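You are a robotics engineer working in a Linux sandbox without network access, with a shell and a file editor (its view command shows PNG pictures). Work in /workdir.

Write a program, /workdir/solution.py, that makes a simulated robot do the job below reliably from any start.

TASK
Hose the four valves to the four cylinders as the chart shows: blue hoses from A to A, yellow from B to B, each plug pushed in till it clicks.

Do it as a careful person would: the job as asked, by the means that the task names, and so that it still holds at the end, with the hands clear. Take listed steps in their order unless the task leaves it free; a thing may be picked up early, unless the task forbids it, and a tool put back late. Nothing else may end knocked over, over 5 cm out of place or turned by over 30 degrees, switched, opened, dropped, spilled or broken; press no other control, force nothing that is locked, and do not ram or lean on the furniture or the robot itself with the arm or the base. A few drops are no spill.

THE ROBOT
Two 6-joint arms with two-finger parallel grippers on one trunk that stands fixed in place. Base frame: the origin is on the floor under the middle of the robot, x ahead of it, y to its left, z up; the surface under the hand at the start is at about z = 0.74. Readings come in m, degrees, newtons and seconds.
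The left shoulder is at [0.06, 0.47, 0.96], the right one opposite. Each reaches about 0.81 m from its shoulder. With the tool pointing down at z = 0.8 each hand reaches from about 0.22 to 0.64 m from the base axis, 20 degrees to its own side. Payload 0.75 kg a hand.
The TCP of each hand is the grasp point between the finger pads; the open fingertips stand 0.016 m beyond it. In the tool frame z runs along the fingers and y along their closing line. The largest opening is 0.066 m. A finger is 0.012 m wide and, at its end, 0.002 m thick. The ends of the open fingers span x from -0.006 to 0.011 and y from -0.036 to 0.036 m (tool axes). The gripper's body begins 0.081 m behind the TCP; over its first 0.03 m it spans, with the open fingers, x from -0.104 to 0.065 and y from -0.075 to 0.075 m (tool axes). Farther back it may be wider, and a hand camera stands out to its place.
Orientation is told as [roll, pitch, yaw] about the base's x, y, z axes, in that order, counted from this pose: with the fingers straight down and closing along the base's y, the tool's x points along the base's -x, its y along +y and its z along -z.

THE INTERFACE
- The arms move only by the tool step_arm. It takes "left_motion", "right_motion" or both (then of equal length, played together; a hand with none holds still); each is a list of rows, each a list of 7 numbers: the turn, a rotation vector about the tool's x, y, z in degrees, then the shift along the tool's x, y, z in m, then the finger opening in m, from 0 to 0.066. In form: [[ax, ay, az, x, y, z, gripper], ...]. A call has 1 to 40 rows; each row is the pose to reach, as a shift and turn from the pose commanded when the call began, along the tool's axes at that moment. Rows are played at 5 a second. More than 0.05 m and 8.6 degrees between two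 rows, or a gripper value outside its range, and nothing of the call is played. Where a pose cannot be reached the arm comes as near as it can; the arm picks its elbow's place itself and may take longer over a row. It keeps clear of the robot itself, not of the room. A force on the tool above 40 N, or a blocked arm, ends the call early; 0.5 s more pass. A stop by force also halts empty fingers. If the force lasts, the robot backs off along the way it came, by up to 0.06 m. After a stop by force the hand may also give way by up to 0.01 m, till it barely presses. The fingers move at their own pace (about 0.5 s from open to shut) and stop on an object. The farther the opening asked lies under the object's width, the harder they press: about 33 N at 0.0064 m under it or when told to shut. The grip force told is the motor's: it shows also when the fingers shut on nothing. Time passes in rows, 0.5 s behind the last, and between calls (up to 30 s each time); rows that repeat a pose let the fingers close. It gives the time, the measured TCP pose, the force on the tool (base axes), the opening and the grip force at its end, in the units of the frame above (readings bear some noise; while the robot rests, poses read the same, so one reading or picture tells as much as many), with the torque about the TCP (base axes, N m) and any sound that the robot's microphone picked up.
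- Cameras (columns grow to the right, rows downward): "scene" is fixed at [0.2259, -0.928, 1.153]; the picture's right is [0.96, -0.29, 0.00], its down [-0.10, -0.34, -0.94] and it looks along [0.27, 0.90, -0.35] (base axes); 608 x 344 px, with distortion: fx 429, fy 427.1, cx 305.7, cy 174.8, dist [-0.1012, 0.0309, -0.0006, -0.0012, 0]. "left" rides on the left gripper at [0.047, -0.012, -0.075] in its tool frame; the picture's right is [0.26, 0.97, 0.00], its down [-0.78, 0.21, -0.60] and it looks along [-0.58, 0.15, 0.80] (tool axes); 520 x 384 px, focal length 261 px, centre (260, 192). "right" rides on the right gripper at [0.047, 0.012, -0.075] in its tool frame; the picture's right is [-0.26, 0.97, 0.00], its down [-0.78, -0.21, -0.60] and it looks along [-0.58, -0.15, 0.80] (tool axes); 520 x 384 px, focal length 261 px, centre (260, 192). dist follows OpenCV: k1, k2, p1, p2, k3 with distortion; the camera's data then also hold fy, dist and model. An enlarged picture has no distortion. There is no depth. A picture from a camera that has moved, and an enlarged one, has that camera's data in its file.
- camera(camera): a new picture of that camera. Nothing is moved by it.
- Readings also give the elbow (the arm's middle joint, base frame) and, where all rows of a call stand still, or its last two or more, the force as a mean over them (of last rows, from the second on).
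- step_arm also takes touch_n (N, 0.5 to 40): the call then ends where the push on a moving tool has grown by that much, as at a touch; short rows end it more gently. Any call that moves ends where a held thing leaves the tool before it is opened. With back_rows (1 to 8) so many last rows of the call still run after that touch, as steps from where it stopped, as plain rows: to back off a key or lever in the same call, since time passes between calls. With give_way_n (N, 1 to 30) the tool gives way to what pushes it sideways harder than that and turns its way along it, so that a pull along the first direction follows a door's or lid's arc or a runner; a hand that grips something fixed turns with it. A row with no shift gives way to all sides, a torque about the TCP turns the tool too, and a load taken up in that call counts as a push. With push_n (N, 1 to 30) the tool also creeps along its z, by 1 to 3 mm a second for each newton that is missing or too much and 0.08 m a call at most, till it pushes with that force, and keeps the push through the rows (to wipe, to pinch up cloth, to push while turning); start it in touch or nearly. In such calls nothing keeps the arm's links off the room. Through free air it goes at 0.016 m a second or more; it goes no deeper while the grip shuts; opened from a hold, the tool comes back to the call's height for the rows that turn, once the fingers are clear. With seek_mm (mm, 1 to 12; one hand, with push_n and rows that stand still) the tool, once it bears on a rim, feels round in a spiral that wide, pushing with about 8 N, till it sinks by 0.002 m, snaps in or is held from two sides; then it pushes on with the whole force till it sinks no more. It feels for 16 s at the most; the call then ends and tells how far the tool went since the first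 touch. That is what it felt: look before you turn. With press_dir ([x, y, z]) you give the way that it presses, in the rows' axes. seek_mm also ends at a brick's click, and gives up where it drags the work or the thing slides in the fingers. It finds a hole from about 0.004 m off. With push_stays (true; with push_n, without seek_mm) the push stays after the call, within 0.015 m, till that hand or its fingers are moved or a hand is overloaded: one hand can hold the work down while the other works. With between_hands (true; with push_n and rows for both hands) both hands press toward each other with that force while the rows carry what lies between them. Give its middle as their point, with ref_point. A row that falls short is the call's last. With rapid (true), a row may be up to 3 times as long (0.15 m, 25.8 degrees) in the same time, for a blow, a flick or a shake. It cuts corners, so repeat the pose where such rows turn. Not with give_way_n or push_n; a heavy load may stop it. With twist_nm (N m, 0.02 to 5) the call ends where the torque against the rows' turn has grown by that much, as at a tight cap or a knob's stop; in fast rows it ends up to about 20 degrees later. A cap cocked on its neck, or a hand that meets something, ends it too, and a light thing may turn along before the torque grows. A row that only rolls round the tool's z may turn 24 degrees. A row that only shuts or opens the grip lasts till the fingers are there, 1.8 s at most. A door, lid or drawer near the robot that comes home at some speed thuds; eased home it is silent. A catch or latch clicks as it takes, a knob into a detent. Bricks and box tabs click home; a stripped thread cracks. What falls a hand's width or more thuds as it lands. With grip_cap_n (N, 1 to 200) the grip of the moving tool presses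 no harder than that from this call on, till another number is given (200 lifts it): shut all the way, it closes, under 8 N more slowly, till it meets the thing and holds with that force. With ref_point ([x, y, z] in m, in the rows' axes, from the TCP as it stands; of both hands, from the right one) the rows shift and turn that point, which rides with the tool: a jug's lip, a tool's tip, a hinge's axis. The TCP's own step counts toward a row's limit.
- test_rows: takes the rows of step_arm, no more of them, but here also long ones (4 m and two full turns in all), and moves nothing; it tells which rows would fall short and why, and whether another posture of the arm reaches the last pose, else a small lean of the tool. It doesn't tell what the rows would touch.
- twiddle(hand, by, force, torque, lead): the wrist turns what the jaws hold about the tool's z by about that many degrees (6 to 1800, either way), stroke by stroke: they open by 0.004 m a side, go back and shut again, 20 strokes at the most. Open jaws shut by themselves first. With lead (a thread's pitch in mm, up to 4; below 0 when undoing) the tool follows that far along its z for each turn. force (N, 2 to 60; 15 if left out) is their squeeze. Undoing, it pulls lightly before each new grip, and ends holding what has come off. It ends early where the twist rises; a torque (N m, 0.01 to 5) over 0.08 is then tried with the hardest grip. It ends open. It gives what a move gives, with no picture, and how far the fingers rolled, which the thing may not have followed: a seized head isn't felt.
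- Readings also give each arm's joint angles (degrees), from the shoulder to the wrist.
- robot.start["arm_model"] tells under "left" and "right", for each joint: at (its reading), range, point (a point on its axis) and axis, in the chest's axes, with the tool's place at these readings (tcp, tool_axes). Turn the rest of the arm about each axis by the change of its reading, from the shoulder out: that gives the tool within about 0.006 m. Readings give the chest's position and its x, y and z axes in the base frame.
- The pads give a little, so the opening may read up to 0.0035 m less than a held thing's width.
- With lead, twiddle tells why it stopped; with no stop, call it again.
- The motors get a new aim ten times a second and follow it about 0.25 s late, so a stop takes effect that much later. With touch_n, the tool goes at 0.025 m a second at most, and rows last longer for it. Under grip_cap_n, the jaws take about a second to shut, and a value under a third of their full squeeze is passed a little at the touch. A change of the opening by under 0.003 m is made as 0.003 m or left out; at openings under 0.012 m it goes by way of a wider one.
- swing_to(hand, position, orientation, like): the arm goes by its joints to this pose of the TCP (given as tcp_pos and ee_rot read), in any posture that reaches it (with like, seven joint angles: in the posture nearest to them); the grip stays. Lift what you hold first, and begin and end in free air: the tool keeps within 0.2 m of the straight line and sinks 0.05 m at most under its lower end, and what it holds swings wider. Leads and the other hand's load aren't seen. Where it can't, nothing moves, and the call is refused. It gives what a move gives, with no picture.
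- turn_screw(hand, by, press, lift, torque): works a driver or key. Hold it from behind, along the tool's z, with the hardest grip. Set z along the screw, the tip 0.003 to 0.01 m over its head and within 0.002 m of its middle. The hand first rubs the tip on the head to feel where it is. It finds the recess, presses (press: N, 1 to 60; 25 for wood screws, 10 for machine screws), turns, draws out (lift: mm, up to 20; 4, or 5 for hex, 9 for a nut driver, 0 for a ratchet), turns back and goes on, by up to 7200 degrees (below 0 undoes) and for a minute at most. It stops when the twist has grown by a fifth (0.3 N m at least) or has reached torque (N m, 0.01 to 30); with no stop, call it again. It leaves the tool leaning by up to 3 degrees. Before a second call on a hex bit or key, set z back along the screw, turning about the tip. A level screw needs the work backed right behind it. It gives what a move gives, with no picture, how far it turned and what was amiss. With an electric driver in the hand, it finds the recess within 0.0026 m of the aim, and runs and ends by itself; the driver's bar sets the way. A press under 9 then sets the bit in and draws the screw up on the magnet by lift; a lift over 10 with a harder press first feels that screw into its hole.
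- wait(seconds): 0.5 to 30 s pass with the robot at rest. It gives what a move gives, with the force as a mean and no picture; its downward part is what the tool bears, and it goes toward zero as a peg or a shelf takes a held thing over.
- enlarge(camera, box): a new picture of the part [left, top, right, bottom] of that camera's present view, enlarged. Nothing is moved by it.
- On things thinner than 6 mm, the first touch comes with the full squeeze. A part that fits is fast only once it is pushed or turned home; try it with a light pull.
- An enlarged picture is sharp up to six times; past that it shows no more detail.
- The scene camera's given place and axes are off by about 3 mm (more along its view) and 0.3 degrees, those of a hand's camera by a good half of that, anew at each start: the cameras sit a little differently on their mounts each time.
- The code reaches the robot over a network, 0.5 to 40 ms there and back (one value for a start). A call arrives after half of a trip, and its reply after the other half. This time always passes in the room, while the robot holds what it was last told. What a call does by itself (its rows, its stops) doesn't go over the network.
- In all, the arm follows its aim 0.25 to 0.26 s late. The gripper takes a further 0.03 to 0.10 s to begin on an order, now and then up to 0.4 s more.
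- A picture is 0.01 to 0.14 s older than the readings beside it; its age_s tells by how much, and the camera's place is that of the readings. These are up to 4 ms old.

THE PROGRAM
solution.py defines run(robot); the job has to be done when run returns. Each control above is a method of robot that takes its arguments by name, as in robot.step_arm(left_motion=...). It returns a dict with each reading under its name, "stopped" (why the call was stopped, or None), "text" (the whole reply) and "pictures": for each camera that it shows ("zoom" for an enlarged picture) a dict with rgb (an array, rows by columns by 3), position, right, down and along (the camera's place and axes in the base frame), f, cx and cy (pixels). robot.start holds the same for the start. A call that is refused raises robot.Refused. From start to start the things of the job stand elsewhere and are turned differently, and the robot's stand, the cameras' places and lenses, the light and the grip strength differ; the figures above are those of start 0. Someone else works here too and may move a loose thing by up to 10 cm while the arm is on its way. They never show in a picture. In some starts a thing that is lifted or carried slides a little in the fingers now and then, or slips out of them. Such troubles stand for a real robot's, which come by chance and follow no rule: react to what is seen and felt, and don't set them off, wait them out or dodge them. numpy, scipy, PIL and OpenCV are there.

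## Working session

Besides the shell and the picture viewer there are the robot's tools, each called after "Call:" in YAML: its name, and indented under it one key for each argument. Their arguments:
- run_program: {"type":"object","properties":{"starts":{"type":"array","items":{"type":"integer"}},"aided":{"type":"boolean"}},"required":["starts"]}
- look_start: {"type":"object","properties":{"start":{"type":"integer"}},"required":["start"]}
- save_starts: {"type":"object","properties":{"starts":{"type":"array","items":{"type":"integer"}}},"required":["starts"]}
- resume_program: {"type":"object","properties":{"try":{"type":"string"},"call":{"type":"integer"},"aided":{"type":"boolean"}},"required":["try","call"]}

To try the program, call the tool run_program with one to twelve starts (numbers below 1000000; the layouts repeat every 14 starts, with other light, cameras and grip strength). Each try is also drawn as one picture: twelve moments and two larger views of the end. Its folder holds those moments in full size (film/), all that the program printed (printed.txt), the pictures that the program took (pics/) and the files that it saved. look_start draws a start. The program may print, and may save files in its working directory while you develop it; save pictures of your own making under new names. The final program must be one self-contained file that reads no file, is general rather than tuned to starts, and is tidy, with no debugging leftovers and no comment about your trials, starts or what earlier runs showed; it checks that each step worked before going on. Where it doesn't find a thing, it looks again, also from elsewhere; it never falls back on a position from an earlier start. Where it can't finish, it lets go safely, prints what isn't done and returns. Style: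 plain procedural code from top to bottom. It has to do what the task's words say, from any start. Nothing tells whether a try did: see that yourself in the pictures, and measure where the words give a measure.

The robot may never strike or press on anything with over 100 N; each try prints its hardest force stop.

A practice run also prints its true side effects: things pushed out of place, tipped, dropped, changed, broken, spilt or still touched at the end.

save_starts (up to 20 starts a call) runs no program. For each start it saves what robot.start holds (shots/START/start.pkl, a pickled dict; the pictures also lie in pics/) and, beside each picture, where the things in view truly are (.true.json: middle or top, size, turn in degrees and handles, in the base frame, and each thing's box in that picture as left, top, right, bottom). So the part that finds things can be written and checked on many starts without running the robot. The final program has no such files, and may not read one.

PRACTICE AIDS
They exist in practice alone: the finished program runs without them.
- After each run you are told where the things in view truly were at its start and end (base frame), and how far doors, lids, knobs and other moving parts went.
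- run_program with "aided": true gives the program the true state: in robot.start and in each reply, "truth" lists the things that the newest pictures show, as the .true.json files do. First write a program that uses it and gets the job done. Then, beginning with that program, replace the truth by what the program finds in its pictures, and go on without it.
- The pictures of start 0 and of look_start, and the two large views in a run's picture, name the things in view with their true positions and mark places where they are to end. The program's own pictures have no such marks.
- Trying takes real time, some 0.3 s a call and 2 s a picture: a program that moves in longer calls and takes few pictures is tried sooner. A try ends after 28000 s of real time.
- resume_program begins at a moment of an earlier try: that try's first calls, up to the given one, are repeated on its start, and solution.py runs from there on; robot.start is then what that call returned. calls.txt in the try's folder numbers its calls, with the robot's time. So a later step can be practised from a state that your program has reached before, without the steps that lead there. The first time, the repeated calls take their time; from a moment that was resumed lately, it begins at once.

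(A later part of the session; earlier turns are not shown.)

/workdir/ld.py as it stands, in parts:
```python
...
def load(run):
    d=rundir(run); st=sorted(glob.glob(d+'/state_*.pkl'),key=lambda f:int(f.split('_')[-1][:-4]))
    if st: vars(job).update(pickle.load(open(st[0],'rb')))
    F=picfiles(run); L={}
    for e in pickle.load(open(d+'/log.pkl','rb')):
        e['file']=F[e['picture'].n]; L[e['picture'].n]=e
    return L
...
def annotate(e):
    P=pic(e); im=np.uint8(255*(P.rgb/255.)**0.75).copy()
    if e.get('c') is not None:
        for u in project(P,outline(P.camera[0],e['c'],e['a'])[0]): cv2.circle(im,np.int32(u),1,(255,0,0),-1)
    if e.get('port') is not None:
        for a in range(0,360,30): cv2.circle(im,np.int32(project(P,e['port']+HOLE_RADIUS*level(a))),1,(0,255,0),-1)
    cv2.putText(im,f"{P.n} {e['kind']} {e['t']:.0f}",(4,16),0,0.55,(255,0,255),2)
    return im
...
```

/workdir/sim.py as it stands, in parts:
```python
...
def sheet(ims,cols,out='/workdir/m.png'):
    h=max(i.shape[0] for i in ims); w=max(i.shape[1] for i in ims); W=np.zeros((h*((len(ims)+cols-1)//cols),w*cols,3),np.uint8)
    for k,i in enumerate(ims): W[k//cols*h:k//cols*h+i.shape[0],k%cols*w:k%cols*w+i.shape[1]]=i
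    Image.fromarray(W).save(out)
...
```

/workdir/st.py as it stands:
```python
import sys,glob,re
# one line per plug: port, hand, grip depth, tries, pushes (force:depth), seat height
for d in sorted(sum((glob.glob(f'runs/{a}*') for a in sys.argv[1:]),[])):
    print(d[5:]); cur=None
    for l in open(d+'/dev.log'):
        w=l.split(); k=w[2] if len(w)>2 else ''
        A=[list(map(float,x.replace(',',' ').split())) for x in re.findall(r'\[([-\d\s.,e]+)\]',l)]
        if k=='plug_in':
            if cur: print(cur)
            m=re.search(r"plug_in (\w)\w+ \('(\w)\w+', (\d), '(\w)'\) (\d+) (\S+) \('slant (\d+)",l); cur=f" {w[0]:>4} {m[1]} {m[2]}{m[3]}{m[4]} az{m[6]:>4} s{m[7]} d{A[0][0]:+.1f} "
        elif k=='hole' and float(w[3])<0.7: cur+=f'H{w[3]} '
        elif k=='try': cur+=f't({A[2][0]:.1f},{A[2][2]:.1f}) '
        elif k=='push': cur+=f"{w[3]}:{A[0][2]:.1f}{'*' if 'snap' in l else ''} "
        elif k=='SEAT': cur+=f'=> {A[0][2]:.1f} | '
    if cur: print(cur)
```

Call:
run_program:
  starts: [28,29,30,31,32,33,36,37,40]

```text
start 28: the program ran to its end; ended at 1860 s after 840 calls; force stops 0; side effects: none; picture: runs/020_start28/film.png
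truly, at the start (base frame, m): blue air hose middle [0.386, 0.311, 0.743]; blue hose plug middle [0.362, 0.211, 0.746], turned 5.0 degrees; blue hose plug middle [0.406, 0.211, 0.746], turned 13.0 degrees; blue air hose middle [0.473, 0.282, 0.743]; blue hose plug middle [0.441, 0.186, 0.746], turned 0.0 degrees; blue hose plug middle [0.484, 0.181, 0.746], turned 8.0 degrees; blue air hose middle [0.578, 0.277, 0.744]; blue hose plug middle [0.536, 0.183, 0.746], turned 169.0 degrees; blue hose plug middle [0.577, 0.176, 0.746], turned 167.0 degrees; blue air hose middle [0.631, 0.24, 0.744]; blue hose plug middle [0.62, 0.135, 0.746], turned 4.0 degrees; blue hose plug middle [0.66, 0.147, 0.746], turned 0.0 degrees; yellow air hose middle [0.381, -0.386, 0.743]; yellow hose plug middle [0.357, -0.287, 0.746], turned 5.0 degrees; yellow hose plug middle [0.401, -0.286, 0.746], turned 178.0 degrees; yellow air hose middle [0.477, -0.366, 0.743]
truly, at the end (base frame, m): blue air hose middle [0.507, 0.017, 0.875]; blue hose plug middle [0.522, -0.01, 0.806], turned 155.0 degrees; blue hose plug middle [0.448, 0.022, 0.805], turned 39.0 degrees; blue air hose middle [0.508, -0.097, 0.814]; blue hose plug middle [0.448, -0.122, 0.805], turned 136.0 degrees; blue hose plug middle [0.522, -0.09, 0.806], turned 77.0 degrees; blue air hose middle [0.514, -0.098, 0.827]; blue hose plug middle [0.448, -0.074, 0.805], turned 138.0 degrees; blue hose plug middle [0.522, -0.17, 0.806], turned 82.0 degrees; blue air hose middle [0.58, 0.219, 0.743]; blue hose plug middle [0.615, 0.128, 0.746], turned -140.0 degrees; blue hose plug middle [0.659, 0.147, 0.746], turned -146.0 degrees; yellow air hose middle [0.516, -0.01, 0.824]; yellow hose plug middle [0.599, -0.01, 0.806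], turned 24.0 degrees; yellow hose plug middle [0.402, 0.022, 0.805], turned 86.0 degrees; yellow air hose middle [0.516, -0.103, 0.837]
seated 14 [(378.4, 'no loose blue hose is in sight and reach'), (464.2, 'no loose blue hose is in sight and reach'), (550.1, 'no loose blue hose is in sight and reach'), (636.0, 'no loose blue hose is in sight and reach'), (721.8, 'no loose blue hose is in sight and reach'), (807.6, 'no loose blue hose is in sight and reach'), (893.1, 'no loose blue hose is in sight and reach'), (978.9, 'no loose blue hose is in sight and reach'), (1064.6, 'no loose blue hose is in sight and reach'), (1150.5, 'no loose blue hose is in sight and reach'), (1236.8, 'no loose blue hose is in sight and reach'), (1323.2, 'no loose blue hose is in sight and reach'), (1409.5, 'no loose blue hose is in sight and reach'), (1495.5, 'no loose blue hose is in sight and reach')]

start 29: the program ran to its end; ended at 711 s after 508 calls; force stops 23, the hardest at 60 N; side effects: none; picture: runs/020_start29/film.png
truly, at the start (base frame, m): blue air hose middle [0.262, 0.3, 0.743]; blue hose plug middle [0.236, 0.202, 0.746], turned 4.0 degrees; blue hose plug middle [0.28, 0.199, 0.746], turned 11.0 degrees; blue air hose middle [0.372, 0.301, 0.745]; blue hose plug middle [0.346, 0.204, 0.746], turned 174.0 degrees; blue hose plug middle [0.382, 0.2, 0.746], turned 177.0 degrees; blue air hose middle [0.43, 0.268, 0.744]; blue hose plug middle [0.432, 0.171, 0.746], turned 16.0 degrees; blue hose plug middle [0.468, 0.172, 0.746], turned 13.0 degrees; blue air hose middle [0.525, 0.277, 0.743]; blue hose plug middle [0.545, 0.176, 0.746], turned 24.0 degrees; blue hose plug middle [0.584, 0.196, 0.746], turned 25.0 degrees; yellow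 air hose middle [0.269, -0.368, 0.743]; yellow hose plug middle [0.26, -0.267, 0.746], turned -3.0 degrees; yellow hose plug middle [0.304, -0.272, 0.746], turned 170.0 degrees; yellow air hose middle [0.348, -0.391, 0.743]
truly, at the end (base frame, m): blue air hose middle [0.367, -0.073, 0.819]; blue hose plug middle [0.348, 0.023, 0.805], turned 54.0 degrees; blue hose plug middle [0.409, -0.036, 0.756], turned 15.0 degrees; blue air hose middle [0.409, -0.113, 0.818]; blue hose plug middle [0.348, -0.074, 0.805], turned 125.0 degrees; blue hose plug middle [0.422, -0.17, 0.806], turned 38.0 degrees; blue air hose middle [0.425, 0.014, 0.815]; blue hose plug middle [0.421, 0.07, 0.806], turned 174.0 degrees; blue hose plug middle [0.348, -0.026, 0.805], turned 24.0 degrees; blue air hose middle [0.525, 0.277, 0.743]; blue hose plug middle [0.545, 0.176, 0.746], turned 24.0 degrees; blue hose plug middle [0.584, 0.196, 0.746], turned 25.0 degrees; yellow air hose middle [0.411, -0.001, 0.832]; yellow hose plug middle [0.5, -0.01, 0.806], turned 69.0 degrees; yellow hose plug middle [0.302, 0.022, 0.805], turned 86.0 degrees; yellow air hose middle [0.427, 0.014, 0.834]
seated 14 [(189.2, 'stopped in row 14 (right hand): the forc'), (191.9, 'stopped in row 4 (right hand): the force'), (194.7, 'stopped in row 4 (right hand): the force'), (197.4, 'stopped in row 4 (right hand): the force'), (200.1, 'stopped in row 4 (right hand): the force'), (202.8, 'stopped in row 4 (right hand): the force'), (205.5, 'stopped in row 4 (right hand): the force'), (208.3, 'stopped in row 4 (right hand): the force'), (211.0, 'stopped in row 4 (right hand): the force'), (213.7, 'stopped in row 4 (right hand): the force'), (216.5, 'stopped in row 4 (right hand): the force'), (219.2, 'stopped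 in row 4 (right hand): the force'), (221.9, 'stopped in row 3 (right hand): the force'), (224.6, 'stopped in row 3 (right hand): the force'), (227.2, 'stopped in row 3 (right hand): the force'), (229.8, 'stopped in row 3 (right hand): the force'), (232.4, 'stopped in row 3 (right hand): the force'), (235.0, 'stopped in row 3 (right hand): the force'), (237.6, 'stopped in row 3 (right hand): the force'), (240.2, 'stopped in row 3 (right hand): the force'), (242.8, 'stopped in row 3 (right hand): the force'), (245.4, 'stopped in row 3 (right hand): the force'), (248.0, 'stopped in row 3 (right hand): the force')]

start 30: the program ran to its end; ended at 717 s after 477 calls; force stops 0; side effects: none; picture: runs/020_start30/film.png
truly, at the start (base frame, m): blue air hose middle [0.359, 0.317, 0.743]; blue hose plug middle [0.315, 0.225, 0.746], turned -6.0 degrees; blue hose plug middle [0.358, 0.215, 0.746], turned 1.0 degrees; blue air hose middle [0.433, 0.326, 0.743]; blue hose plug middle [0.401, 0.229, 0.746], turned 1.0 degrees; blue hose plug middle [0.445, 0.225, 0.746], turned 8.0 degrees; blue air hose middle [0.518, 0.315, 0.743]; blue hose plug middle [0.48, 0.221, 0.746], turned -3.0 degrees; blue hose plug middle [0.524, 0.214, 0.746], turned 5.0 degrees; blue air hose middle [0.621, 0.317, 0.743]; blue hose plug middle [0.583, 0.222, 0.746], turned -3.0 degrees; blue hose plug middle [0.626, 0.215, 0.746], turned 5.0 degrees; yellow air hose middle [0.346, -0.345, 0.743]; yellow hose plug middle [0.313, -0.249, 0.746], turned 10.0 degrees; yellow hose plug middle [0.357, -0.244, 0.746], turned -176.0 degrees; yellow air hose middle [0.425, -0.332, 0.743]
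truly, at the end (base frame, m): blue air hose middle [0.47, -0.05, 0.821]; blue hose plug middle [0.398, -0.024, 0.805], turned 108.0 degrees; blue hose plug middle [0.472, -0.12, 0.806], turned 26.0 degrees; blue air hose middle [0.457, -0.087, 0.833]; blue hose plug middle [0.472, -0.04, 0.806], turned 110.0 degrees; blue hose plug middle [0.398, -0.072, 0.805], turned 47.0 degrees; blue air hose middle [0.441, 0.043, 0.823]; blue hose plug middle [0.472, 0.04, 0.806], turned 160.0 degrees; blue hose plug middle [0.398, 0.072, 0.805], turned 39.0 degrees; blue air hose middle [0.477, 0.052, 0.838]; blue hose plug middle [0.472, 0.12, 0.806], turned 115.0 degrees; blue hose plug middle [0.398, 0.024, 0.805], turned 32.0 degrees; yellow air hose middle [0.465, 0.043, 0.833]; yellow hose plug middle [0.55, 0.04, 0.806], turned 31.0 degrees; yellow hose plug middle [0.352, 0.072, 0.805], turned 88.0 degrees; yellow air hose middle [0.459, -0.058, 0.841]
seated 16 []

start 31: the program ran to its end; ended at 1828 s after 829 calls; force stops 0; side effects: none; picture: runs/020_start31/film.png
truly, at the start (base frame, m): blue air hose middle [0.31, 0.26, 0.744]; blue hose plug middle [0.327, 0.159, 0.746], turned -159.0 degrees; blue hose plug middle [0.374, 0.179, 0.747], turned -77.0 degrees; blue air hose middle [0.376, 0.206, 0.744]; blue hose plug middle [0.349, 0.1, 0.746], turned 175.0 degrees; blue hose plug middle [0.393, 0.113, 0.746], turned -5.0 degrees; blue air hose middle [0.436, 0.227, 0.744]; blue hose plug middle [0.459, 0.137, 0.747], turned 4.0 degrees; blue hose plug middle [0.501, 0.139, 0.746], turned 28.0 degrees; blue air hose middle [0.594, 0.244, 0.743]; blue hose plug middle [0.584, 0.142, 0.746], turned 14.0 degrees; blue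 hose plug middle [0.628, 0.148, 0.746], turned 22.0 degrees; yellow air hose middle [0.268, -0.458, 0.743]; yellow hose plug middle [0.281, -0.353, 0.746], turned -18.0 degrees; yellow hose plug middle [0.321, -0.375, 0.747], turned -18.0 degrees; yellow air hose middle [0.348, -0.405, 0.744]
truly, at the end (base frame, m): blue air hose middle [0.461, -0.011, 0.85]; blue hose plug middle [0.472, -0.06, 0.806], turned 149.0 degrees; blue hose plug middle [0.398, -0.028, 0.805], turned 85.0 degrees; blue air hose middle [0.476, -0.172, 0.832]; blue hose plug middle [0.398, -0.172, 0.805], turned 112.0 degrees; blue hose plug middle [0.472, -0.14, 0.806], turned 80.0 degrees; blue air hose middle [0.459, -0.162, 0.824]; blue hose plug middle [0.398, -0.124, 0.805], turned 138.0 degrees; blue hose plug middle [0.472, -0.22, 0.806], turned 35.0 degrees; blue air hose middle [0.459, -0.047, 0.805]; blue hose plug middle [0.471, 0.02, 0.806], turned 157.0 degrees; blue hose plug middle [0.398, -0.076, 0.805], turned 35.0 degrees; yellow air hose middle [0.466, -0.158, 0.837]; yellow hose plug middle [0.55, -0.139, 0.806], turned 81.0 degrees; yellow hose plug middle [0.352, -0.172, 0.805], turned 109.0 degrees; yellow air hose middle [0.46, -0.172, 0.847]
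seated 13 [(649.9, 'no upright plug shows'), (741.0, 'no loose yellow hose is in sight and rea'), (824.0, 'no loose yellow hose is in sight and rea'), (907.0, 'no loose yellow hose is in sight and rea'), (990.0, 'no loose yellow hose is in sight and rea'), (1072.9, 'no loose yellow hose is in sight and rea'), (1155.8, 'no loose yellow hose is in sight and rea'), (1238.9, 'no loose yellow hose is in sight and rea'), (1321.9, 'no loose yellow hose is in sight and rea'), (1404.8, 'no loose yellow hose is in sight and rea'), (1487.8, 'no loose yellow hose is in sight and rea'), (1570.8, 'no loose yellow hose is in sight and rea'), (1653.6, 'no loose yellow hose is in sight and rea'), (1736.3, 'no loose yellow hose is in sight and rea'), (1819.3, 'no loose yellow hose is in sight and rea')]

start 32: the program ran to its end; ended at 1822 s after 830 calls; force stops 0; side effects: none; picture: runs/020_start32/film.png
truly, at the start (base frame, m): blue air hose middle [0.256, 0.253, 0.743]; blue hose plug middle [0.265, 0.152, 0.746], turned 24.0 degrees; blue hose plug middle [0.307, 0.165, 0.746], turned 31.0 degrees; blue air hose middle [0.359, 0.231, 0.743]; blue hose plug middle [0.342, 0.13, 0.746], turned 10.0 degrees; blue hose plug middle [0.386, 0.132, 0.746], turned 18.0 degrees; blue air hose middle [0.441, 0.239, 0.743]; blue hose plug middle [0.42, 0.139, 0.746], turned 7.0 degrees; blue hose plug middle [0.464, 0.14, 0.746], turned 15.0 degrees; blue air hose middle [0.619, 0.188, 0.743]; blue hose plug middle [0.578, 0.094, 0.746], turned -5.0 degrees; blue hose plug middle [0.621, 0.086, 0.746], turned 3.0 degrees; yellow air hose middle [0.319, -0.477, 0.743]; yellow hose plug middle [0.319, -0.375, 0.746], turned -10.0 degrees; yellow hose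 plug middle [0.365, -0.384, 0.746], turned 162.0 degrees; yellow air hose middle [0.376, -0.413, 0.744]
truly, at the end (base frame, m): blue air hose middle [0.402, -0.023, 0.881]; blue hose plug middle [0.348, -0.028, 0.805], turned 101.0 degrees; blue hose plug middle [0.422, -0.06, 0.806], turned 147.0 degrees; blue air hose middle [0.404, -0.148, 0.814]; blue hose plug middle [0.348, -0.172, 0.805], turned 118.0 degrees; blue hose plug middle [0.422, -0.14, 0.806], turned 84.0 degrees; blue air hose middle [0.417, -0.151, 0.826]; blue hose plug middle [0.348, -0.124, 0.805], turned 137.0 degrees; blue hose plug middle [0.422, -0.22, 0.806], turned 67.0 degrees; blue air hose middle [0.619, 0.188, 0.743]; blue hose plug middle [0.578, 0.094, 0.746], turned -5.0 degrees; blue hose plug middle [0.621, 0.086, 0.746], turned 3.0 degrees; yellow air hose middle [0.405, -0.168, 0.821]; yellow hose plug middle [0.5, -0.14, 0.806], turned 108.0 degrees; yellow hose plug middle [0.302, -0.172, 0.805], turned 107.0 degrees; yellow air hose middle [0.413, -0.164, 0.837]
seated 14 [(72.5, 'stopped in row 5 (left hand): the held t'), (406.0, 'no loose blue hose is in sight and reach'), (489.6, 'no loose blue hose is in sight and reach'), (573.3, 'no loose blue hose is in sight and reach'), (657.1, 'no loose blue hose is in sight and reach'), (741.0, 'no loose blue hose is in sight and reach'), (824.6, 'no loose blue hose is in sight and reach'), (908.0, 'no loose blue hose is in sight and reach'), (991.6, 'no loose blue hose is in sight and reach'), (1075.4, 'no loose blue hose is in sight and reach'), (1159.1, 'no loose blue hose is in sight and reach'), (1242.9, 'no loose blue hose is in sight and reach'), (1326.9, 'no loose blue hose is in sight and reach'), (1410.9, 'no loose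 blue hose is in sight and reach'), (1495.3, 'no loose blue hose is in sight and reach')]

start 33: the program ran to its end; ended at 1399 s after 1018 calls; force stops 0; side effects: rig blue plugb is still touched; picture: runs/020_start33/film.png
truly, at the start (base frame, m): blue air hose middle [0.41, 0.31, 0.743]; blue hose plug middle [0.343, 0.233, 0.746], turned -20.0 degrees; blue hose plug middle [0.382, 0.212, 0.746], turned -18.0 degrees; blue air hose middle [0.491, 0.363, 0.745]; blue hose plug middle [0.444, 0.262, 0.746], turned 164.0 degrees; blue hose plug middle [0.488, 0.274, 0.746], turned 159.0 degrees; blue air hose middle [0.555, 0.33, 0.744]; blue hose plug middle [0.536, 0.237, 0.746], turned 4.0 degrees; blue hose plug middle [0.58, 0.224, 0.746], turned 4.0 degrees; blue air hose middle [0.705, 0.319, 0.743]; blue hose plug middle [0.658, 0.229, 0.746], turned -9.0 degrees; blue hose plug middle [0.7, 0.217, 0.746], turned -1.0 degrees; yellow air hose middle [0.401, -0.337, 0.744]; yellow hose plug middle [0.342, -0.249, 0.746], turned 23.0 degrees; yellow hose plug middle [0.384, -0.241, 0.746], turned 24.0 degrees; yellow air hose middle [0.458, -0.307, 0.745]
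truly, at the end (base frame, m): blue air hose middle [0.503, -0.067, 0.822]; blue hose plug middle [0.448, -0.025, 0.805], turned 84.0 degrees; blue hose plug middle [0.522, -0.12, 0.806], turned 72.0 degrees; blue air hose middle [0.496, 0.048, 0.901]; blue hose plug middle [0.522, 0.04, 0.806], turned 107.0 degrees; blue hose plug middle [0.449, 0.072, 0.805], turned 88.0 degrees; blue air hose middle [0.415, 0.131, 1.09]; blue hose plug middle [0.425, 0.139, 0.911], turned 13.0 degrees; blue hose plug middle [0.411, 0.112, 1.254], turned -68.0 degrees; blue air hose middle [0.705, 0.319, 0.743]; blue hose plug middle [0.658, 0.229, 0.746], turned -9.0 degrees; blue hose plug middle [0.7, 0.217, 0.746], turned -1.0 degrees; yellow air hose middle [0.401, -0.337, 0.744]; yellow hose plug middle [0.342, -0.249, 0.746], turned 23.0 degrees; yellow hose plug middle [0.384, -0.241, 0.746], turned 24.0 degrees; yellow air hose middle [0.458, -0.307, 0.745]
ug keeps out of the fingers'), (747.7, 'the plug keeps out of the fingers'), (767.1, 'the plug keeps out of the fingers'), (779.8, "the plug isn't where it should be in the"), (791.2, "the plug isn't where it should be in the"), (802.6, "the plug isn't where it should be in the"), (813.5, "the plug isn't where it should be in the"), (824.5, 'no upright plug shows'), (835.4, 'no upright plug shows'), (846.4, "the plug isn't where it should be in the"), (857.3, "the plug isn't where it should be in the"), (868.3, 'no upright plug shows'), (879.2, "the plug isn't where it should be in the"), (890.2, "the plug isn't where it should be in the"), (901.1, 'no upright plug shows'), (912.1, "the plug isn't where it should be in the"), (923.0, 'no upright plug shows'), (936.1, "the plug isn't where it should be in the"), (947.5,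 "the plug isn't where it should be in the"), (958.5, 'no upright plug shows'), (969.5, "the plug isn't where it should be in the"), (980.5, 'no upright plug shows'), (991.5, "the plug isn't where it should be in the"), (1002.5, 'no upright plug shows'), (1013.5, 'no upright plug shows'), (1024.5, "the plug isn't where it should be in the"), (1035.5, 'no upright plug shows'), (1046.6, 'no upright plug shows'), (1057.6, "the plug isn't where it should be in the"), (1068.5, "the plug isn't where it should be in the"), (1079.5, 'no upright plug shows'), (1092.5, "the plug isn't where it should be in the"), (1103.4, "the plug isn't where it should be in the"), (1114.7, 'no upright plug shows'), (1125.6, "the plug isn't where it should be in the"), (1136.9, 'no upright plug shows'), (1147.9, "the plug isn't where it should be in the"), (1159.0, 'no upright plug shows'), (1169.9, 'no upright plug shows'), (1181.3, 'no upright plug shows'), (1192.2, 'no upright plug shows'), (1203.2, 'no upright plug shows'), (1214.2, "the plug isn't where it should be in the"), (1225.0, 'no upright plug shows'), (1236.0, 'no upright plug shows'), (1249.0, "the plug isn't where it should be in the"), (1260.1, 'no upright plug shows'), (1271.1, 'no upright plug shows'), (1282.0, "the plug isn't where it should be in the"), (1292.9, 'no upright plug shows'), (1303.9, 'no upright plug shows'), (1314.8, 'no upright plug shows'), (1325.9, 'no upright plug shows'), (1336.8, 'no upright plug shows'), (1347.8, 'no upright plug shows'), (1359.2, 'no upright plug shows'), (1370.1, 'no upright plug shows'), (1381.1, 'no upright plug shows'), (1392.1, 'no upright plug shows')]

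start 36: the program ran to its end; ended at 760 s after 502 calls; force stops 0; side effects: none; picture: runs/020_start36/film.png
truly, at the start (base frame, m): blue air hose middle [0.348, 0.274, 0.743]; blue hose plug middle [0.294, 0.188, 0.746], turned -13.0 degrees; blue hose plug middle [0.336, 0.173, 0.746], turned -5.0 degrees; blue air hose middle [0.433, 0.291, 0.743]; blue hose plug middle [0.396, 0.194, 0.746], turned 0.0 degrees; blue hose plug middle [0.439, 0.192, 0.746], turned -11.0 degrees; blue air hose middle [0.496, 0.287, 0.744]; blue hose plug middle [0.476, 0.196, 0.746], turned 2.0 degrees; blue hose plug middle [0.522, 0.18, 0.746], turned 7.0 degrees; blue air hose middle [0.573, 0.263, 0.743]; blue hose plug middle [0.591, 0.163, 0.746], turned 27.0 degrees; blue hose plug middle [0.631, 0.18, 0.746], turned 36.0 degrees; yellow air hose middle [0.328, -0.411, 0.743]; yellow hose plug middle [0.297, -0.313, 0.746], turned 10.0 degrees; yellow hose plug middle [0.341, -0.309, 0.746], turned -177.0 degrees; yellow air hose middle [0.408, -0.387, 0.743]
truly, at the end (base frame, m): blue air hose middle [0.449, -0.118, 0.813]; blue hose plug middle [0.472, -0.09, 0.806], turned 109.0 degrees; blue hose plug middle [0.398, -0.122, 0.805], turned 85.0 degrees; blue air hose middle [0.446, -0.024, 0.844]; blue hose plug middle [0.472, -0.01, 0.806], turned 166.0 degrees; blue hose plug middle [0.398, 0.022, 0.805], turned 79.0 degrees; blue air hose middle [0.418, -0.105, 0.877]; blue hose plug middle [0.398, -0.074, 0.805], turned 127.0 degrees; blue hose plug middle [0.472, -0.17, 0.806], turned 37.0 degrees; blue air hose middle [0.474, 0.021, 0.836]; blue hose plug middle [0.472, 0.07, 0.806], turned 138.0 degrees; blue hose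 plug middle [0.398, -0.026, 0.805], turned 45.0 degrees; yellow air hose middle [0.445, -0.025, 0.84]; yellow hose plug middle [0.353, 0.022, 0.805], turned 38.0 degrees; yellow hose plug middle [0.55, -0.01, 0.806], turned 98.0 degrees; yellow air hose middle [0.466, -0.113, 0.846]
seated 16 [(536.6, 'the plug keeps out of the fingers')]

start 37: the program ran to its end; ended at 1850 s after 866 calls; force stops 0; side effects: none; picture: runs/020_start37/film.png
truly, at the start (base frame, m): blue air hose middle [0.269, 0.352, 0.743]; blue hose plug middle [0.24, 0.255, 0.746], turned 2.0 degrees; blue hose plug middle [0.284, 0.251, 0.746], turned 10.0 degrees; blue air hose middle [0.404, 0.406, 0.744]; blue hose plug middle [0.344, 0.323, 0.746], turned 156.0 degrees; blue hose plug middle [0.383, 0.308, 0.746], turned 160.0 degrees; blue air hose middle [0.404, 0.389, 0.747]; blue hose plug middle [0.444, 0.296, 0.747], turned 23.0 degrees; blue hose plug middle [0.475, 0.318, 0.746], turned 32.0 degrees; blue air hose middle [0.587, 0.36, 0.743]; blue hose plug middle [0.619, 0.263, 0.746], turned 20.0 degrees; yellow air hose middle [0.282, -0.288, 0.744]; yellow hose plug middle [0.232, -0.197, 0.746], turned 18.0 degrees; yellow hose plug middle [0.273, -0.19, 0.746], turned 18.0 degrees; yellow air hose middle [0.341, -0.272, 0.744]; yellow hose plug middle [0.322, -0.181, 0.746], turned 176.0 degrees
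truly, at the end (base frame, m): blue air hose middle [0.375, 0.128, 0.885]; blue hose plug middle [0.348, 0.074, 0.805], turned 108.0 degrees; blue hose plug middle [0.422, 0.17, 0.806], turned 164.0 degrees; blue air hose middle [0.402, -0.001, 0.856]; blue hose plug middle [0.422, -0.07, 0.806], turned 141.0 degrees; blue hose plug middle [0.348, 0.026, 0.805], turned 57.0 degrees; blue air hose middle [0.388, -0.019, 0.813]; blue hose plug middle [0.422, 0.01, 0.806], turned 103.0 degrees; blue hose plug middle [0.348, -0.022, 0.805], turned 98.0 degrees; blue air hose middle [0.587, 0.36, 0.743]; blue hose plug middle [0.575, 0.259, 0.746], turned 12.0 degrees; blue hose plug middle [0.619, 0.263, 0.746], turned 20.0 degrees; yellow air hose middle [0.409, 0.088, 0.838]; yellow hose plug middle [0.5, 0.09, 0.806], turned 58.0 degrees; yellow hose plug middle [0.302, 0.122, 0.805], turned 121.0 degrees; yellow air hose middle [0.41, 0.101, 0.842]
seated 14 [(69.2, "the fingers don't get down to the plug"), (417.7, 'no loose blue hose is in sight and reach'), (500.3, 'no loose blue hose is in sight and reach'), (582.7, 'no loose blue hose is in sight and reach'), (665.0, 'no loose blue hose is in sight and reach'), (747.4, 'no loose blue hose is in sight and reach'), (829.8, 'no loose blue hose is in sight and reach'), (912.3, 'no loose blue hose is in sight and reach'), (995.0, 'no loose blue hose is in sight and reach'), (1077.7, 'no loose blue hose is in sight and reach'), (1160.7, 'no loose blue hose is in sight and reach'), (1243.2, 'no loose blue hose is in sight and reach'), (1326.0, 'no loose blue hose is in sight and reach'), (1408.7, 'no loose blue hose is in sight and reach'), (1491.4, 'no loose blue hose is in sight and reach')]

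start 40: the program ran to its end; ended at 772 s after 487 calls; force stops 0; side effects: none; picture: runs/020_start40/film.png
truly, at the start (base frame, m): blue air hose middle [0.305, 0.241, 0.74]; blue hose plug middle [0.336, 0.143, 0.746], turned -148.0 degrees; blue hose plug middle [0.374, 0.166, 0.746], turned -149.0 degrees; blue air hose middle [0.421, 0.237, 0.743]; blue hose plug middle [0.419, 0.135, 0.746], turned 18.0 degrees; blue hose plug middle [0.462, 0.144, 0.746], turned 26.0 degrees; blue air hose middle [0.523, 0.257, 0.743]; blue hose plug middle [0.53, 0.155, 0.746], turned 23.0 degrees; blue hose plug middle [0.572, 0.168, 0.746], turned 30.0 degrees; blue air hose middle [0.653, 0.206, 0.743]; blue hose plug middle [0.645, 0.104, 0.746], turned 14.0 degrees; blue hose plug middle [0.688, 0.11, 0.746], turned 22.0 degrees; yellow air hose middle [0.367, -0.401, 0.743]; yellow hose plug middle [0.338, -0.302, 0.746], turned 7.0 degrees; yellow hose plug middle [0.382, -0.3, 0.746], turned -179.0 degrees; yellow air hose middle [0.496, -0.414, 0.744]
truly, at the end (base frame, m): blue air hose middle [0.509, -0.116, 0.838]; blue hose plug middle [0.448, -0.172, 0.806], turned 98.0 degrees; blue hose plug middle [0.522, -0.14, 0.806], turned 37.0 degrees; blue air hose middle [0.515, -0.151, 0.832]; blue hose plug middle [0.448, -0.124, 0.805], turned 118.0 degrees; blue hose plug middle [0.522, -0.22, 0.806], turned 75.0 degrees; blue air hose middle [0.521, -0.048, 0.82]; blue hose plug middle [0.448, -0.076, 0.805], turned 151.0 degrees; blue hose plug middle [0.522, 0.02, 0.806], turned 38.0 degrees; blue air hose middle [0.485, -0.078, 0.859]; blue hose plug middle [0.522, -0.06, 0.806], turned 129.0 degrees; blue hose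 plug middle [0.448, -0.028, 0.805], turned 16.0 degrees; yellow air hose middle [0.514, -0.06, 0.844]; yellow hose plug middle [0.6, -0.06, 0.806], turned 83.0 degrees; yellow hose plug middle [0.402, -0.028, 0.805], turned 128.0 degrees; yellow air hose middle [0.517, -0.161, 0.84]
seated 16 []
```

```bash
cd /workdir
for s in 28 32 37 31; do echo == $s; grep -n -m1 -B14 'SETBACK no loose' runs/020_start$s/dev.log | cut -c1-150; done
```

```text
== 28
97-169 267.5 push 14 [ 1.3  0.2 -7.6] [-11.   6.  20.] [ 0.   0.1 -0.3 -0.1  0.2 -0.1] 
98-170 268.6 push 20 [  0.8   0.3 -11.2] [ 1.  0. 20.] [ 0.   0.4 -0.4 -0.3  0.1 -0. ] snap
99-174 273.8 upright left 0.85 0.64 [ 0.4488 -0.0793  0.8038] [-0.0073  0.0154 -0.9999]
100-174 273.8 SEAT ('valve', 2, 'A') snap [ 1.1 -0.7  9.9] [ 1.4 -0.8 10.4]
101-176 278.5 plug_in right ('cylinder', 3, 'A') 1 60 ('slant 49', array([1.6, 0. , 1.9]))
102-179 282.4 held right 0.95 [-0.  -0.3 -0.4] [ 0.6 -0.4 -0.7] 0.0109
103-179 282.4 hole 1.0 [0.2 0.  0.2]
104-182 286.0 try 0 [-1.1  1.7  1.2] [ 0.6 -0.2 -0.9] [ 0.3 -0.  -4.7] [1. 1. 8.]
105-183 287.1 push 14 [ 0.3 -0.3 -8.9] [-3.  3. 16.] [ 0.2 -0.1 -0.1 -0.3 -0.5  0.4] 
106-184 288.2 push 20 [  0.4  -0.5 -11.8] [-3.  3. 24.] [ 0.2  0.4 -0.1  0.4 -0.5 -0.4] snap
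107-188 292.4 upright right 0.9 0.77 [ 0.5207 -0.1743  0.8055] [-0.0044 -0.0059 -1.    ]
108-188 292.4 SEAT ('cylinder', 3, 'A') snap [ 0.3  0.8 10.7] [ 0.3  0.9 10.9]
109-191 296.4 HOSE 3 (('left', ('cylinder', 0, 'A'), 48), ('right', ('valve', 1, 'A'), 48))
110-199 321.8   plug [0.66  0.144 0.747] -57 0.37 0.71 0.84
111:215 378.4 SETBACK no loose blue hose is in sight and reach
== 32
106-184 294.0 hole 1.0 [ 0.2 -0.1  0.3]
107-187 297.6 try 0 [-1.4  0.1  2.3] [ 0.5 -1.  -0.2] [ 0.2  0.3 -4.8] [ 5. -1. 10.]
108-188 298.7 push 14 [ 0.6  0.3 -7.1] [-5.  3. 20.] [ 0.  -0.1 -0.  -0.2  0.2  0.2] 
109-189 299.8 push 20 [ -0.    0.3 -11.2] [ 5. -1. 20.] [-0.   0.2 -0.  -0.4 -0.1  0.3] snap
110-193 304.8 upright left 0.86 0.8 [ 0.3491 -0.1263  0.8044] [-0.0096  0.0061 -0.9999]
111-193 304.8 SEAT ('valve', 2, 'A') snap [-0.1 -0.1 10.7] [-0.1 -0.2 11. ]
112-195 309.9 plug_in right ('cylinder', 3, 'A') 0 55 ('slant 50', array([ 1.4,  0.3, -1.6]))
113-198 313.8 held right 0.94 [-0.1 -0.1  0. ] [-0.9 -0.8  1. ] 0.0112
114-198 313.8 hole 1.0 [ 0.2 -0.4  0.5]
115-201 317.4 try 0 [ 0.4 -1.7  1.4] [ 0.4 -0.2 -1.9] [ 0.3 -0.4 -5.2] [-1.  1. 10.]
116-202 318.5 push 14 [  0.2  -0.1 -10. ] [-2.  4. 17.] [ 0.2  0.1 -0.1  0.2 -0.4 -0. ] snap
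117-206 322.4 upright right 0.9 0.78 [ 0.4235 -0.2219  0.8064] [-0.024  -0.0197 -0.9995]
118-206 322.4 SEAT ('cylinder', 3, 'A') snap [ 0.9  1.  11.2] [ 1.4  0.9 11.7]
119-209 326.7 HOSE 3 (('left', ('cylinder', 0, 'A'), 48), ('right', ('valve', 1, 'A'), 48))
120:233 406.0 SETBACK no loose blue hose is in sight and reach
== 37
122-198 313.5 held right 0.88 [0.3 0.4 0. ] [-0.5  0.4  0.6] 0.0112
123-198 313.5 hole 1.0 [0.  0.1 0. ]
124-201 317.1 try 0 [-0.5 -0.1  2.7] [ 2.5  0.8 -0.2] [ 2.9  0.3 -0.4] [-6.  4. 13.]
125-205 321.9 try 0 [1.  0.9 3.8] [ 1.6  1.3 -0.5] [ 1.3 -0.3 -3.4] [2. 1. 6.]
126-208 324.5 held right 0.79 [-0.2  0.  -0.6] [ 1.6  0.3 -1.8] 0.0109
127-208 324.5 hole 1.0 [0.2 0.1 0.3]
128-211 328.6 try 0 [ 1.7 -1.7  4.3] [-0.1 -0.3 -1.4] [-0.2 -0.1 -4.4] [ 0.  1. 10.]
129-212 329.7 push 14 [-0.2 -0.4 -9.1] [-3.  3. 18.] [ 0.1 -0.1  0.2  0.9 -0.3 -1. ] 
130-213 330.8 push 20 [ -0.6  -0.4 -11.4] [-3.  3. 20.] [ 0.2  0.2  0.1  0.8 -0.5 -0.6] snap
131-217 335.0 upright right 0.81 0.68 [ 0.3485 -0.0232  0.8044] [ 0.0033  0.0002 -1.    ]
132-217 335.0 SEAT ('valve', 3, 'A') snap [ 0.2  0.2 10.7] [ 0.1  0.4 10.9]
133-220 339.7 HOSE 3 (('left', ('valve', 0, 'A'), 48), ('right', ('cylinder', 1, 'A'), 48))
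134-222 344.1   plug [0.577 0.26  0.747] 96 0.6 0.74 0.0
135-228 363.3   plug [0.577 0.262 0.747] 94 0.62 0.73 0.0
136:244 417.7 SETBACK no loose blue hose is in sight and reach
== 31
242-386 622.0 try 0 [-1.3  0.9 -0.1] [-0.4  0.  -0.7] [-0.1  0.3 -5.2] [-2.  1. 12.]
243-387 623.1 push 14 [-0.1 -0.1 -8.9] [-8.  6. 20.] [ 0.1  0.  -0.   0.1  0.1 -0.3] 
244-388 624.2 push 20 [  0.2   0.  -11.2] [-9.  6. 23.] [ 0.   0.3 -0.1 -0.4  0.   0.2] snap
245-392 628.7 upright left 0.9 0.76 [ 0.3579 -0.0716  0.8049] [-0.0287  0.007  -0.9996]
246-392 628.7 SEAT ('valve', 1, 'B') snap [ 0.7 -0.4 10.7] [ 0.7 -0.7 11. ]
247-394 633.7 plug_in right ('cylinder', 0, 'B') 0 30 ('slant 48', array([-0.7, -0.5,  0.4]))
248-397 639.4 held right 0.8 [-0.  -0.3 -0.4] [-1.2  0.9  1.3] 0.0116
249-397 639.4 hole 1.0 [-0.3 -1.3 -0.1]
250-400 643.1 try 0 [-0.2  0.5  3.9] [ 1.3 -0.4  0.5] [ 0.9 -1.  -4.5] [-2. -2. 10.]
251-401 644.3 push 14 [ 1.  -1.1 -6.6] [-6. -3. 19.] [-0.2 -0.2  0.   0.3 -0.1  0. ] 
252-402 645.5 push 20 [ 1.1 -1.4 -9.7] [-6. -4. 25.] [-0.1  0.3 -0.6  0.2  0.4  0.5] snap
253-406 649.9 upright right 0.4 0.38 [0.555  0.0278 0.8048] [ 0.1456  0.0888 -0.9854]
254-406 649.9 SETBACK no upright plug shows
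255-418 662.8 HOSE 7 (('left', ('valve', 0, 'B'), 48), ('right', ('cylinder', 1, 'B'), 48))
256:442 741.0 SETBACK no loose yellow hose is in sight and reach
```

```bash
cd /workdir && python3 st.py 020 | awk '{print}' | cut -c1-170 | grep -E 'start|H0|\) t\(|=> 1[2-9]|=> [0-8]\.|30:' 
```

```text
020_start28
  123 r c2A az  65 s49 d+1.9 H0.53 t(0.8,-5.1) 14:-7.4 20:-11.6* => 10.0 | 
  627 l v0B az -75 s49 d+2.5 t(1.5,-1.0) t(1.6,-0.6) t(0.1,-5.5) 14:-7.5 20:-10.9* => 10.9 | 
  651 r c1B az  25 s46 d-0.4 t(0.4,-2.1) t(0.5,-3.5) t(0.3,-5.9) 14:-7.8 20:-11.4* => 11.3 | 
  698 l v3B az -40 s50 d+1.7 t(3.0,-0.6) t(0.7,-5.5) 14:-7.5 20:-11.6* => 10.7 | 
  806 l c0B az -15 s51 d+1.3 t(2.2,-0.2) t(0.6,-5.8) 14:-7.6 20:-11.6* => 10.1 | 
020_start29
   56 l c1A az -80 s49 d-0.4 t(0.7,-0.3) t(0.9,-5.2) 14:-6.7 20:-7.4 25:-11.4* => 10.3 | 
  276 r v1A az  20 s49 d+1.1 t(1.4,-0.2) t(0.8,-5.3) 14:-10.4* => 10.6 | 
  383 r c0B az  35 s46 d-0.9 t(1.3,-0.5) t(0.3,-5.0) 14:-6.8 20:-10.9* => 8.9 | 
  490 r v3B az  80 s46 d-0.9 t(1.6,-0.9) t(-0.0,-5.2) 14:-10.0* => 12.0 | 
020_start30
   70 r c3A az  15 s49 d+0.3 t(2.0,-1.2) t(1.0,-2.2) t(0.1,-5.7) 14:-7.7 20:-11.7* => 10.2 | 
  133 r v3A az  25 s50 d+0.4 t(2.5,-0.4) t(0.9,-5.1) 14:-7.0 20:-7.7 25:-8.2 30:-13.3* => 10.8 | 
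  178 l c1A az -25 s48 d+0.1 t(2.8,-0.7) t(0.6,-5.1) 14:-7.2 20:-10.9* => 10.4 | 
020_start31
  157 l v2A az -40 s48 d-1.1 t(2.3,-0.4) t(0.7,-5.7) 14:-6.9 20:-7.6 25:-11.5* => 10.4 | 
  212 l c0A az -20 s48 d-1.7 t(1.7,-0.9) t(1.6,-2.4) t(0.3,-5.3) 14:-11.3* => 10.1 | 
  341 r c3B az  50 s46 d-0.7 t(0.1,-4.3) 14:-6.4 20:-7.0 25:-8.2 30:-11.5* => 10.2 | 
020_start32
   86 r c2A az  65 s49 d+1.0 H0.61 t(1.3,-0.7) t(-0.5,-5.1) 14:-9.4 20:-11.9* => 10.3 | 
  659 r c2B az  85 s50 d-0.7 t(-0.2,-2.0) t(-0.3,-5.5) 14:-11.5* => 10.7 | 
020_start33
   56 l v0A az -70 s49 d-0.1 H0.42 t(0.2,-5.3) 14:-9.9* => 11.3 | 
  106 l v2A az -75 s48 d+0.1 H0.67 t(1.0,-5.2) 14:-7.0 20:-9.6 25:-10.9* => 10.5 | 
020_start36
  247 r v1A az  20 s49 d+2.2 t(1.5,-0.4) t(1.1,-0.4) t(0.7,-5.1) 14:-10.1* => 10.9 | 
  296 l c1B az -70 s49 d+1.7 H0.36 t(-0.1,-6.0) 14:-9.6 20:-11.6* => 9.8 | 
020_start37
  139 r v2A az  35 s49 d+2.0 t(1.9,-0.5) t(0.8,-5.4) 14:-7.6 20:-11.5* => 10.9 | 
  195 r v3A az  80 s50 d+0.9 t(2.9,-0.4) t(1.3,-3.4) t(-0.2,-4.4) 14:-9.1 20:-11.4* => 10.7 | 
  677 r c1B az  35 s48 d-0.9 t(3.0,-0.7) t(2.9,-0.8) t(-0.8,-5.4) 14:-7.5 20:-11.6* => 10.2 | 
  793 r v2B az  35 s46 d-0.6 t(2.0,-0.8) t(1.2,-5.5) 14:-6.6 20:-7.8 25:-9.0 30:-12.4* => 10.7 | 
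020_start40
  130 l v2A az -40 s47 d-0.6 t(0.1,-3.7) t(0.1,-5.0) 14:-7.0 20:-7.8 25:-12.0* => 10.6 | 
```

```bash
cd /workdir && python3 - <<'E'
from ld import *
ims=[]
for run,t0 in (('020_start28',296),('020_start32',326),('020_start37',339),('020_start31',662)):
    L=load(run); es=[e for e in L.values() if e['kind']=='survey' and e['t']>t0]
    h=es[0]['hand']
    for e in [e for e in es[:8] if e['hand']==h][:3]: ims.append(annotate(e))
sheet(ims,3)
E
```

```text
(no output)
```

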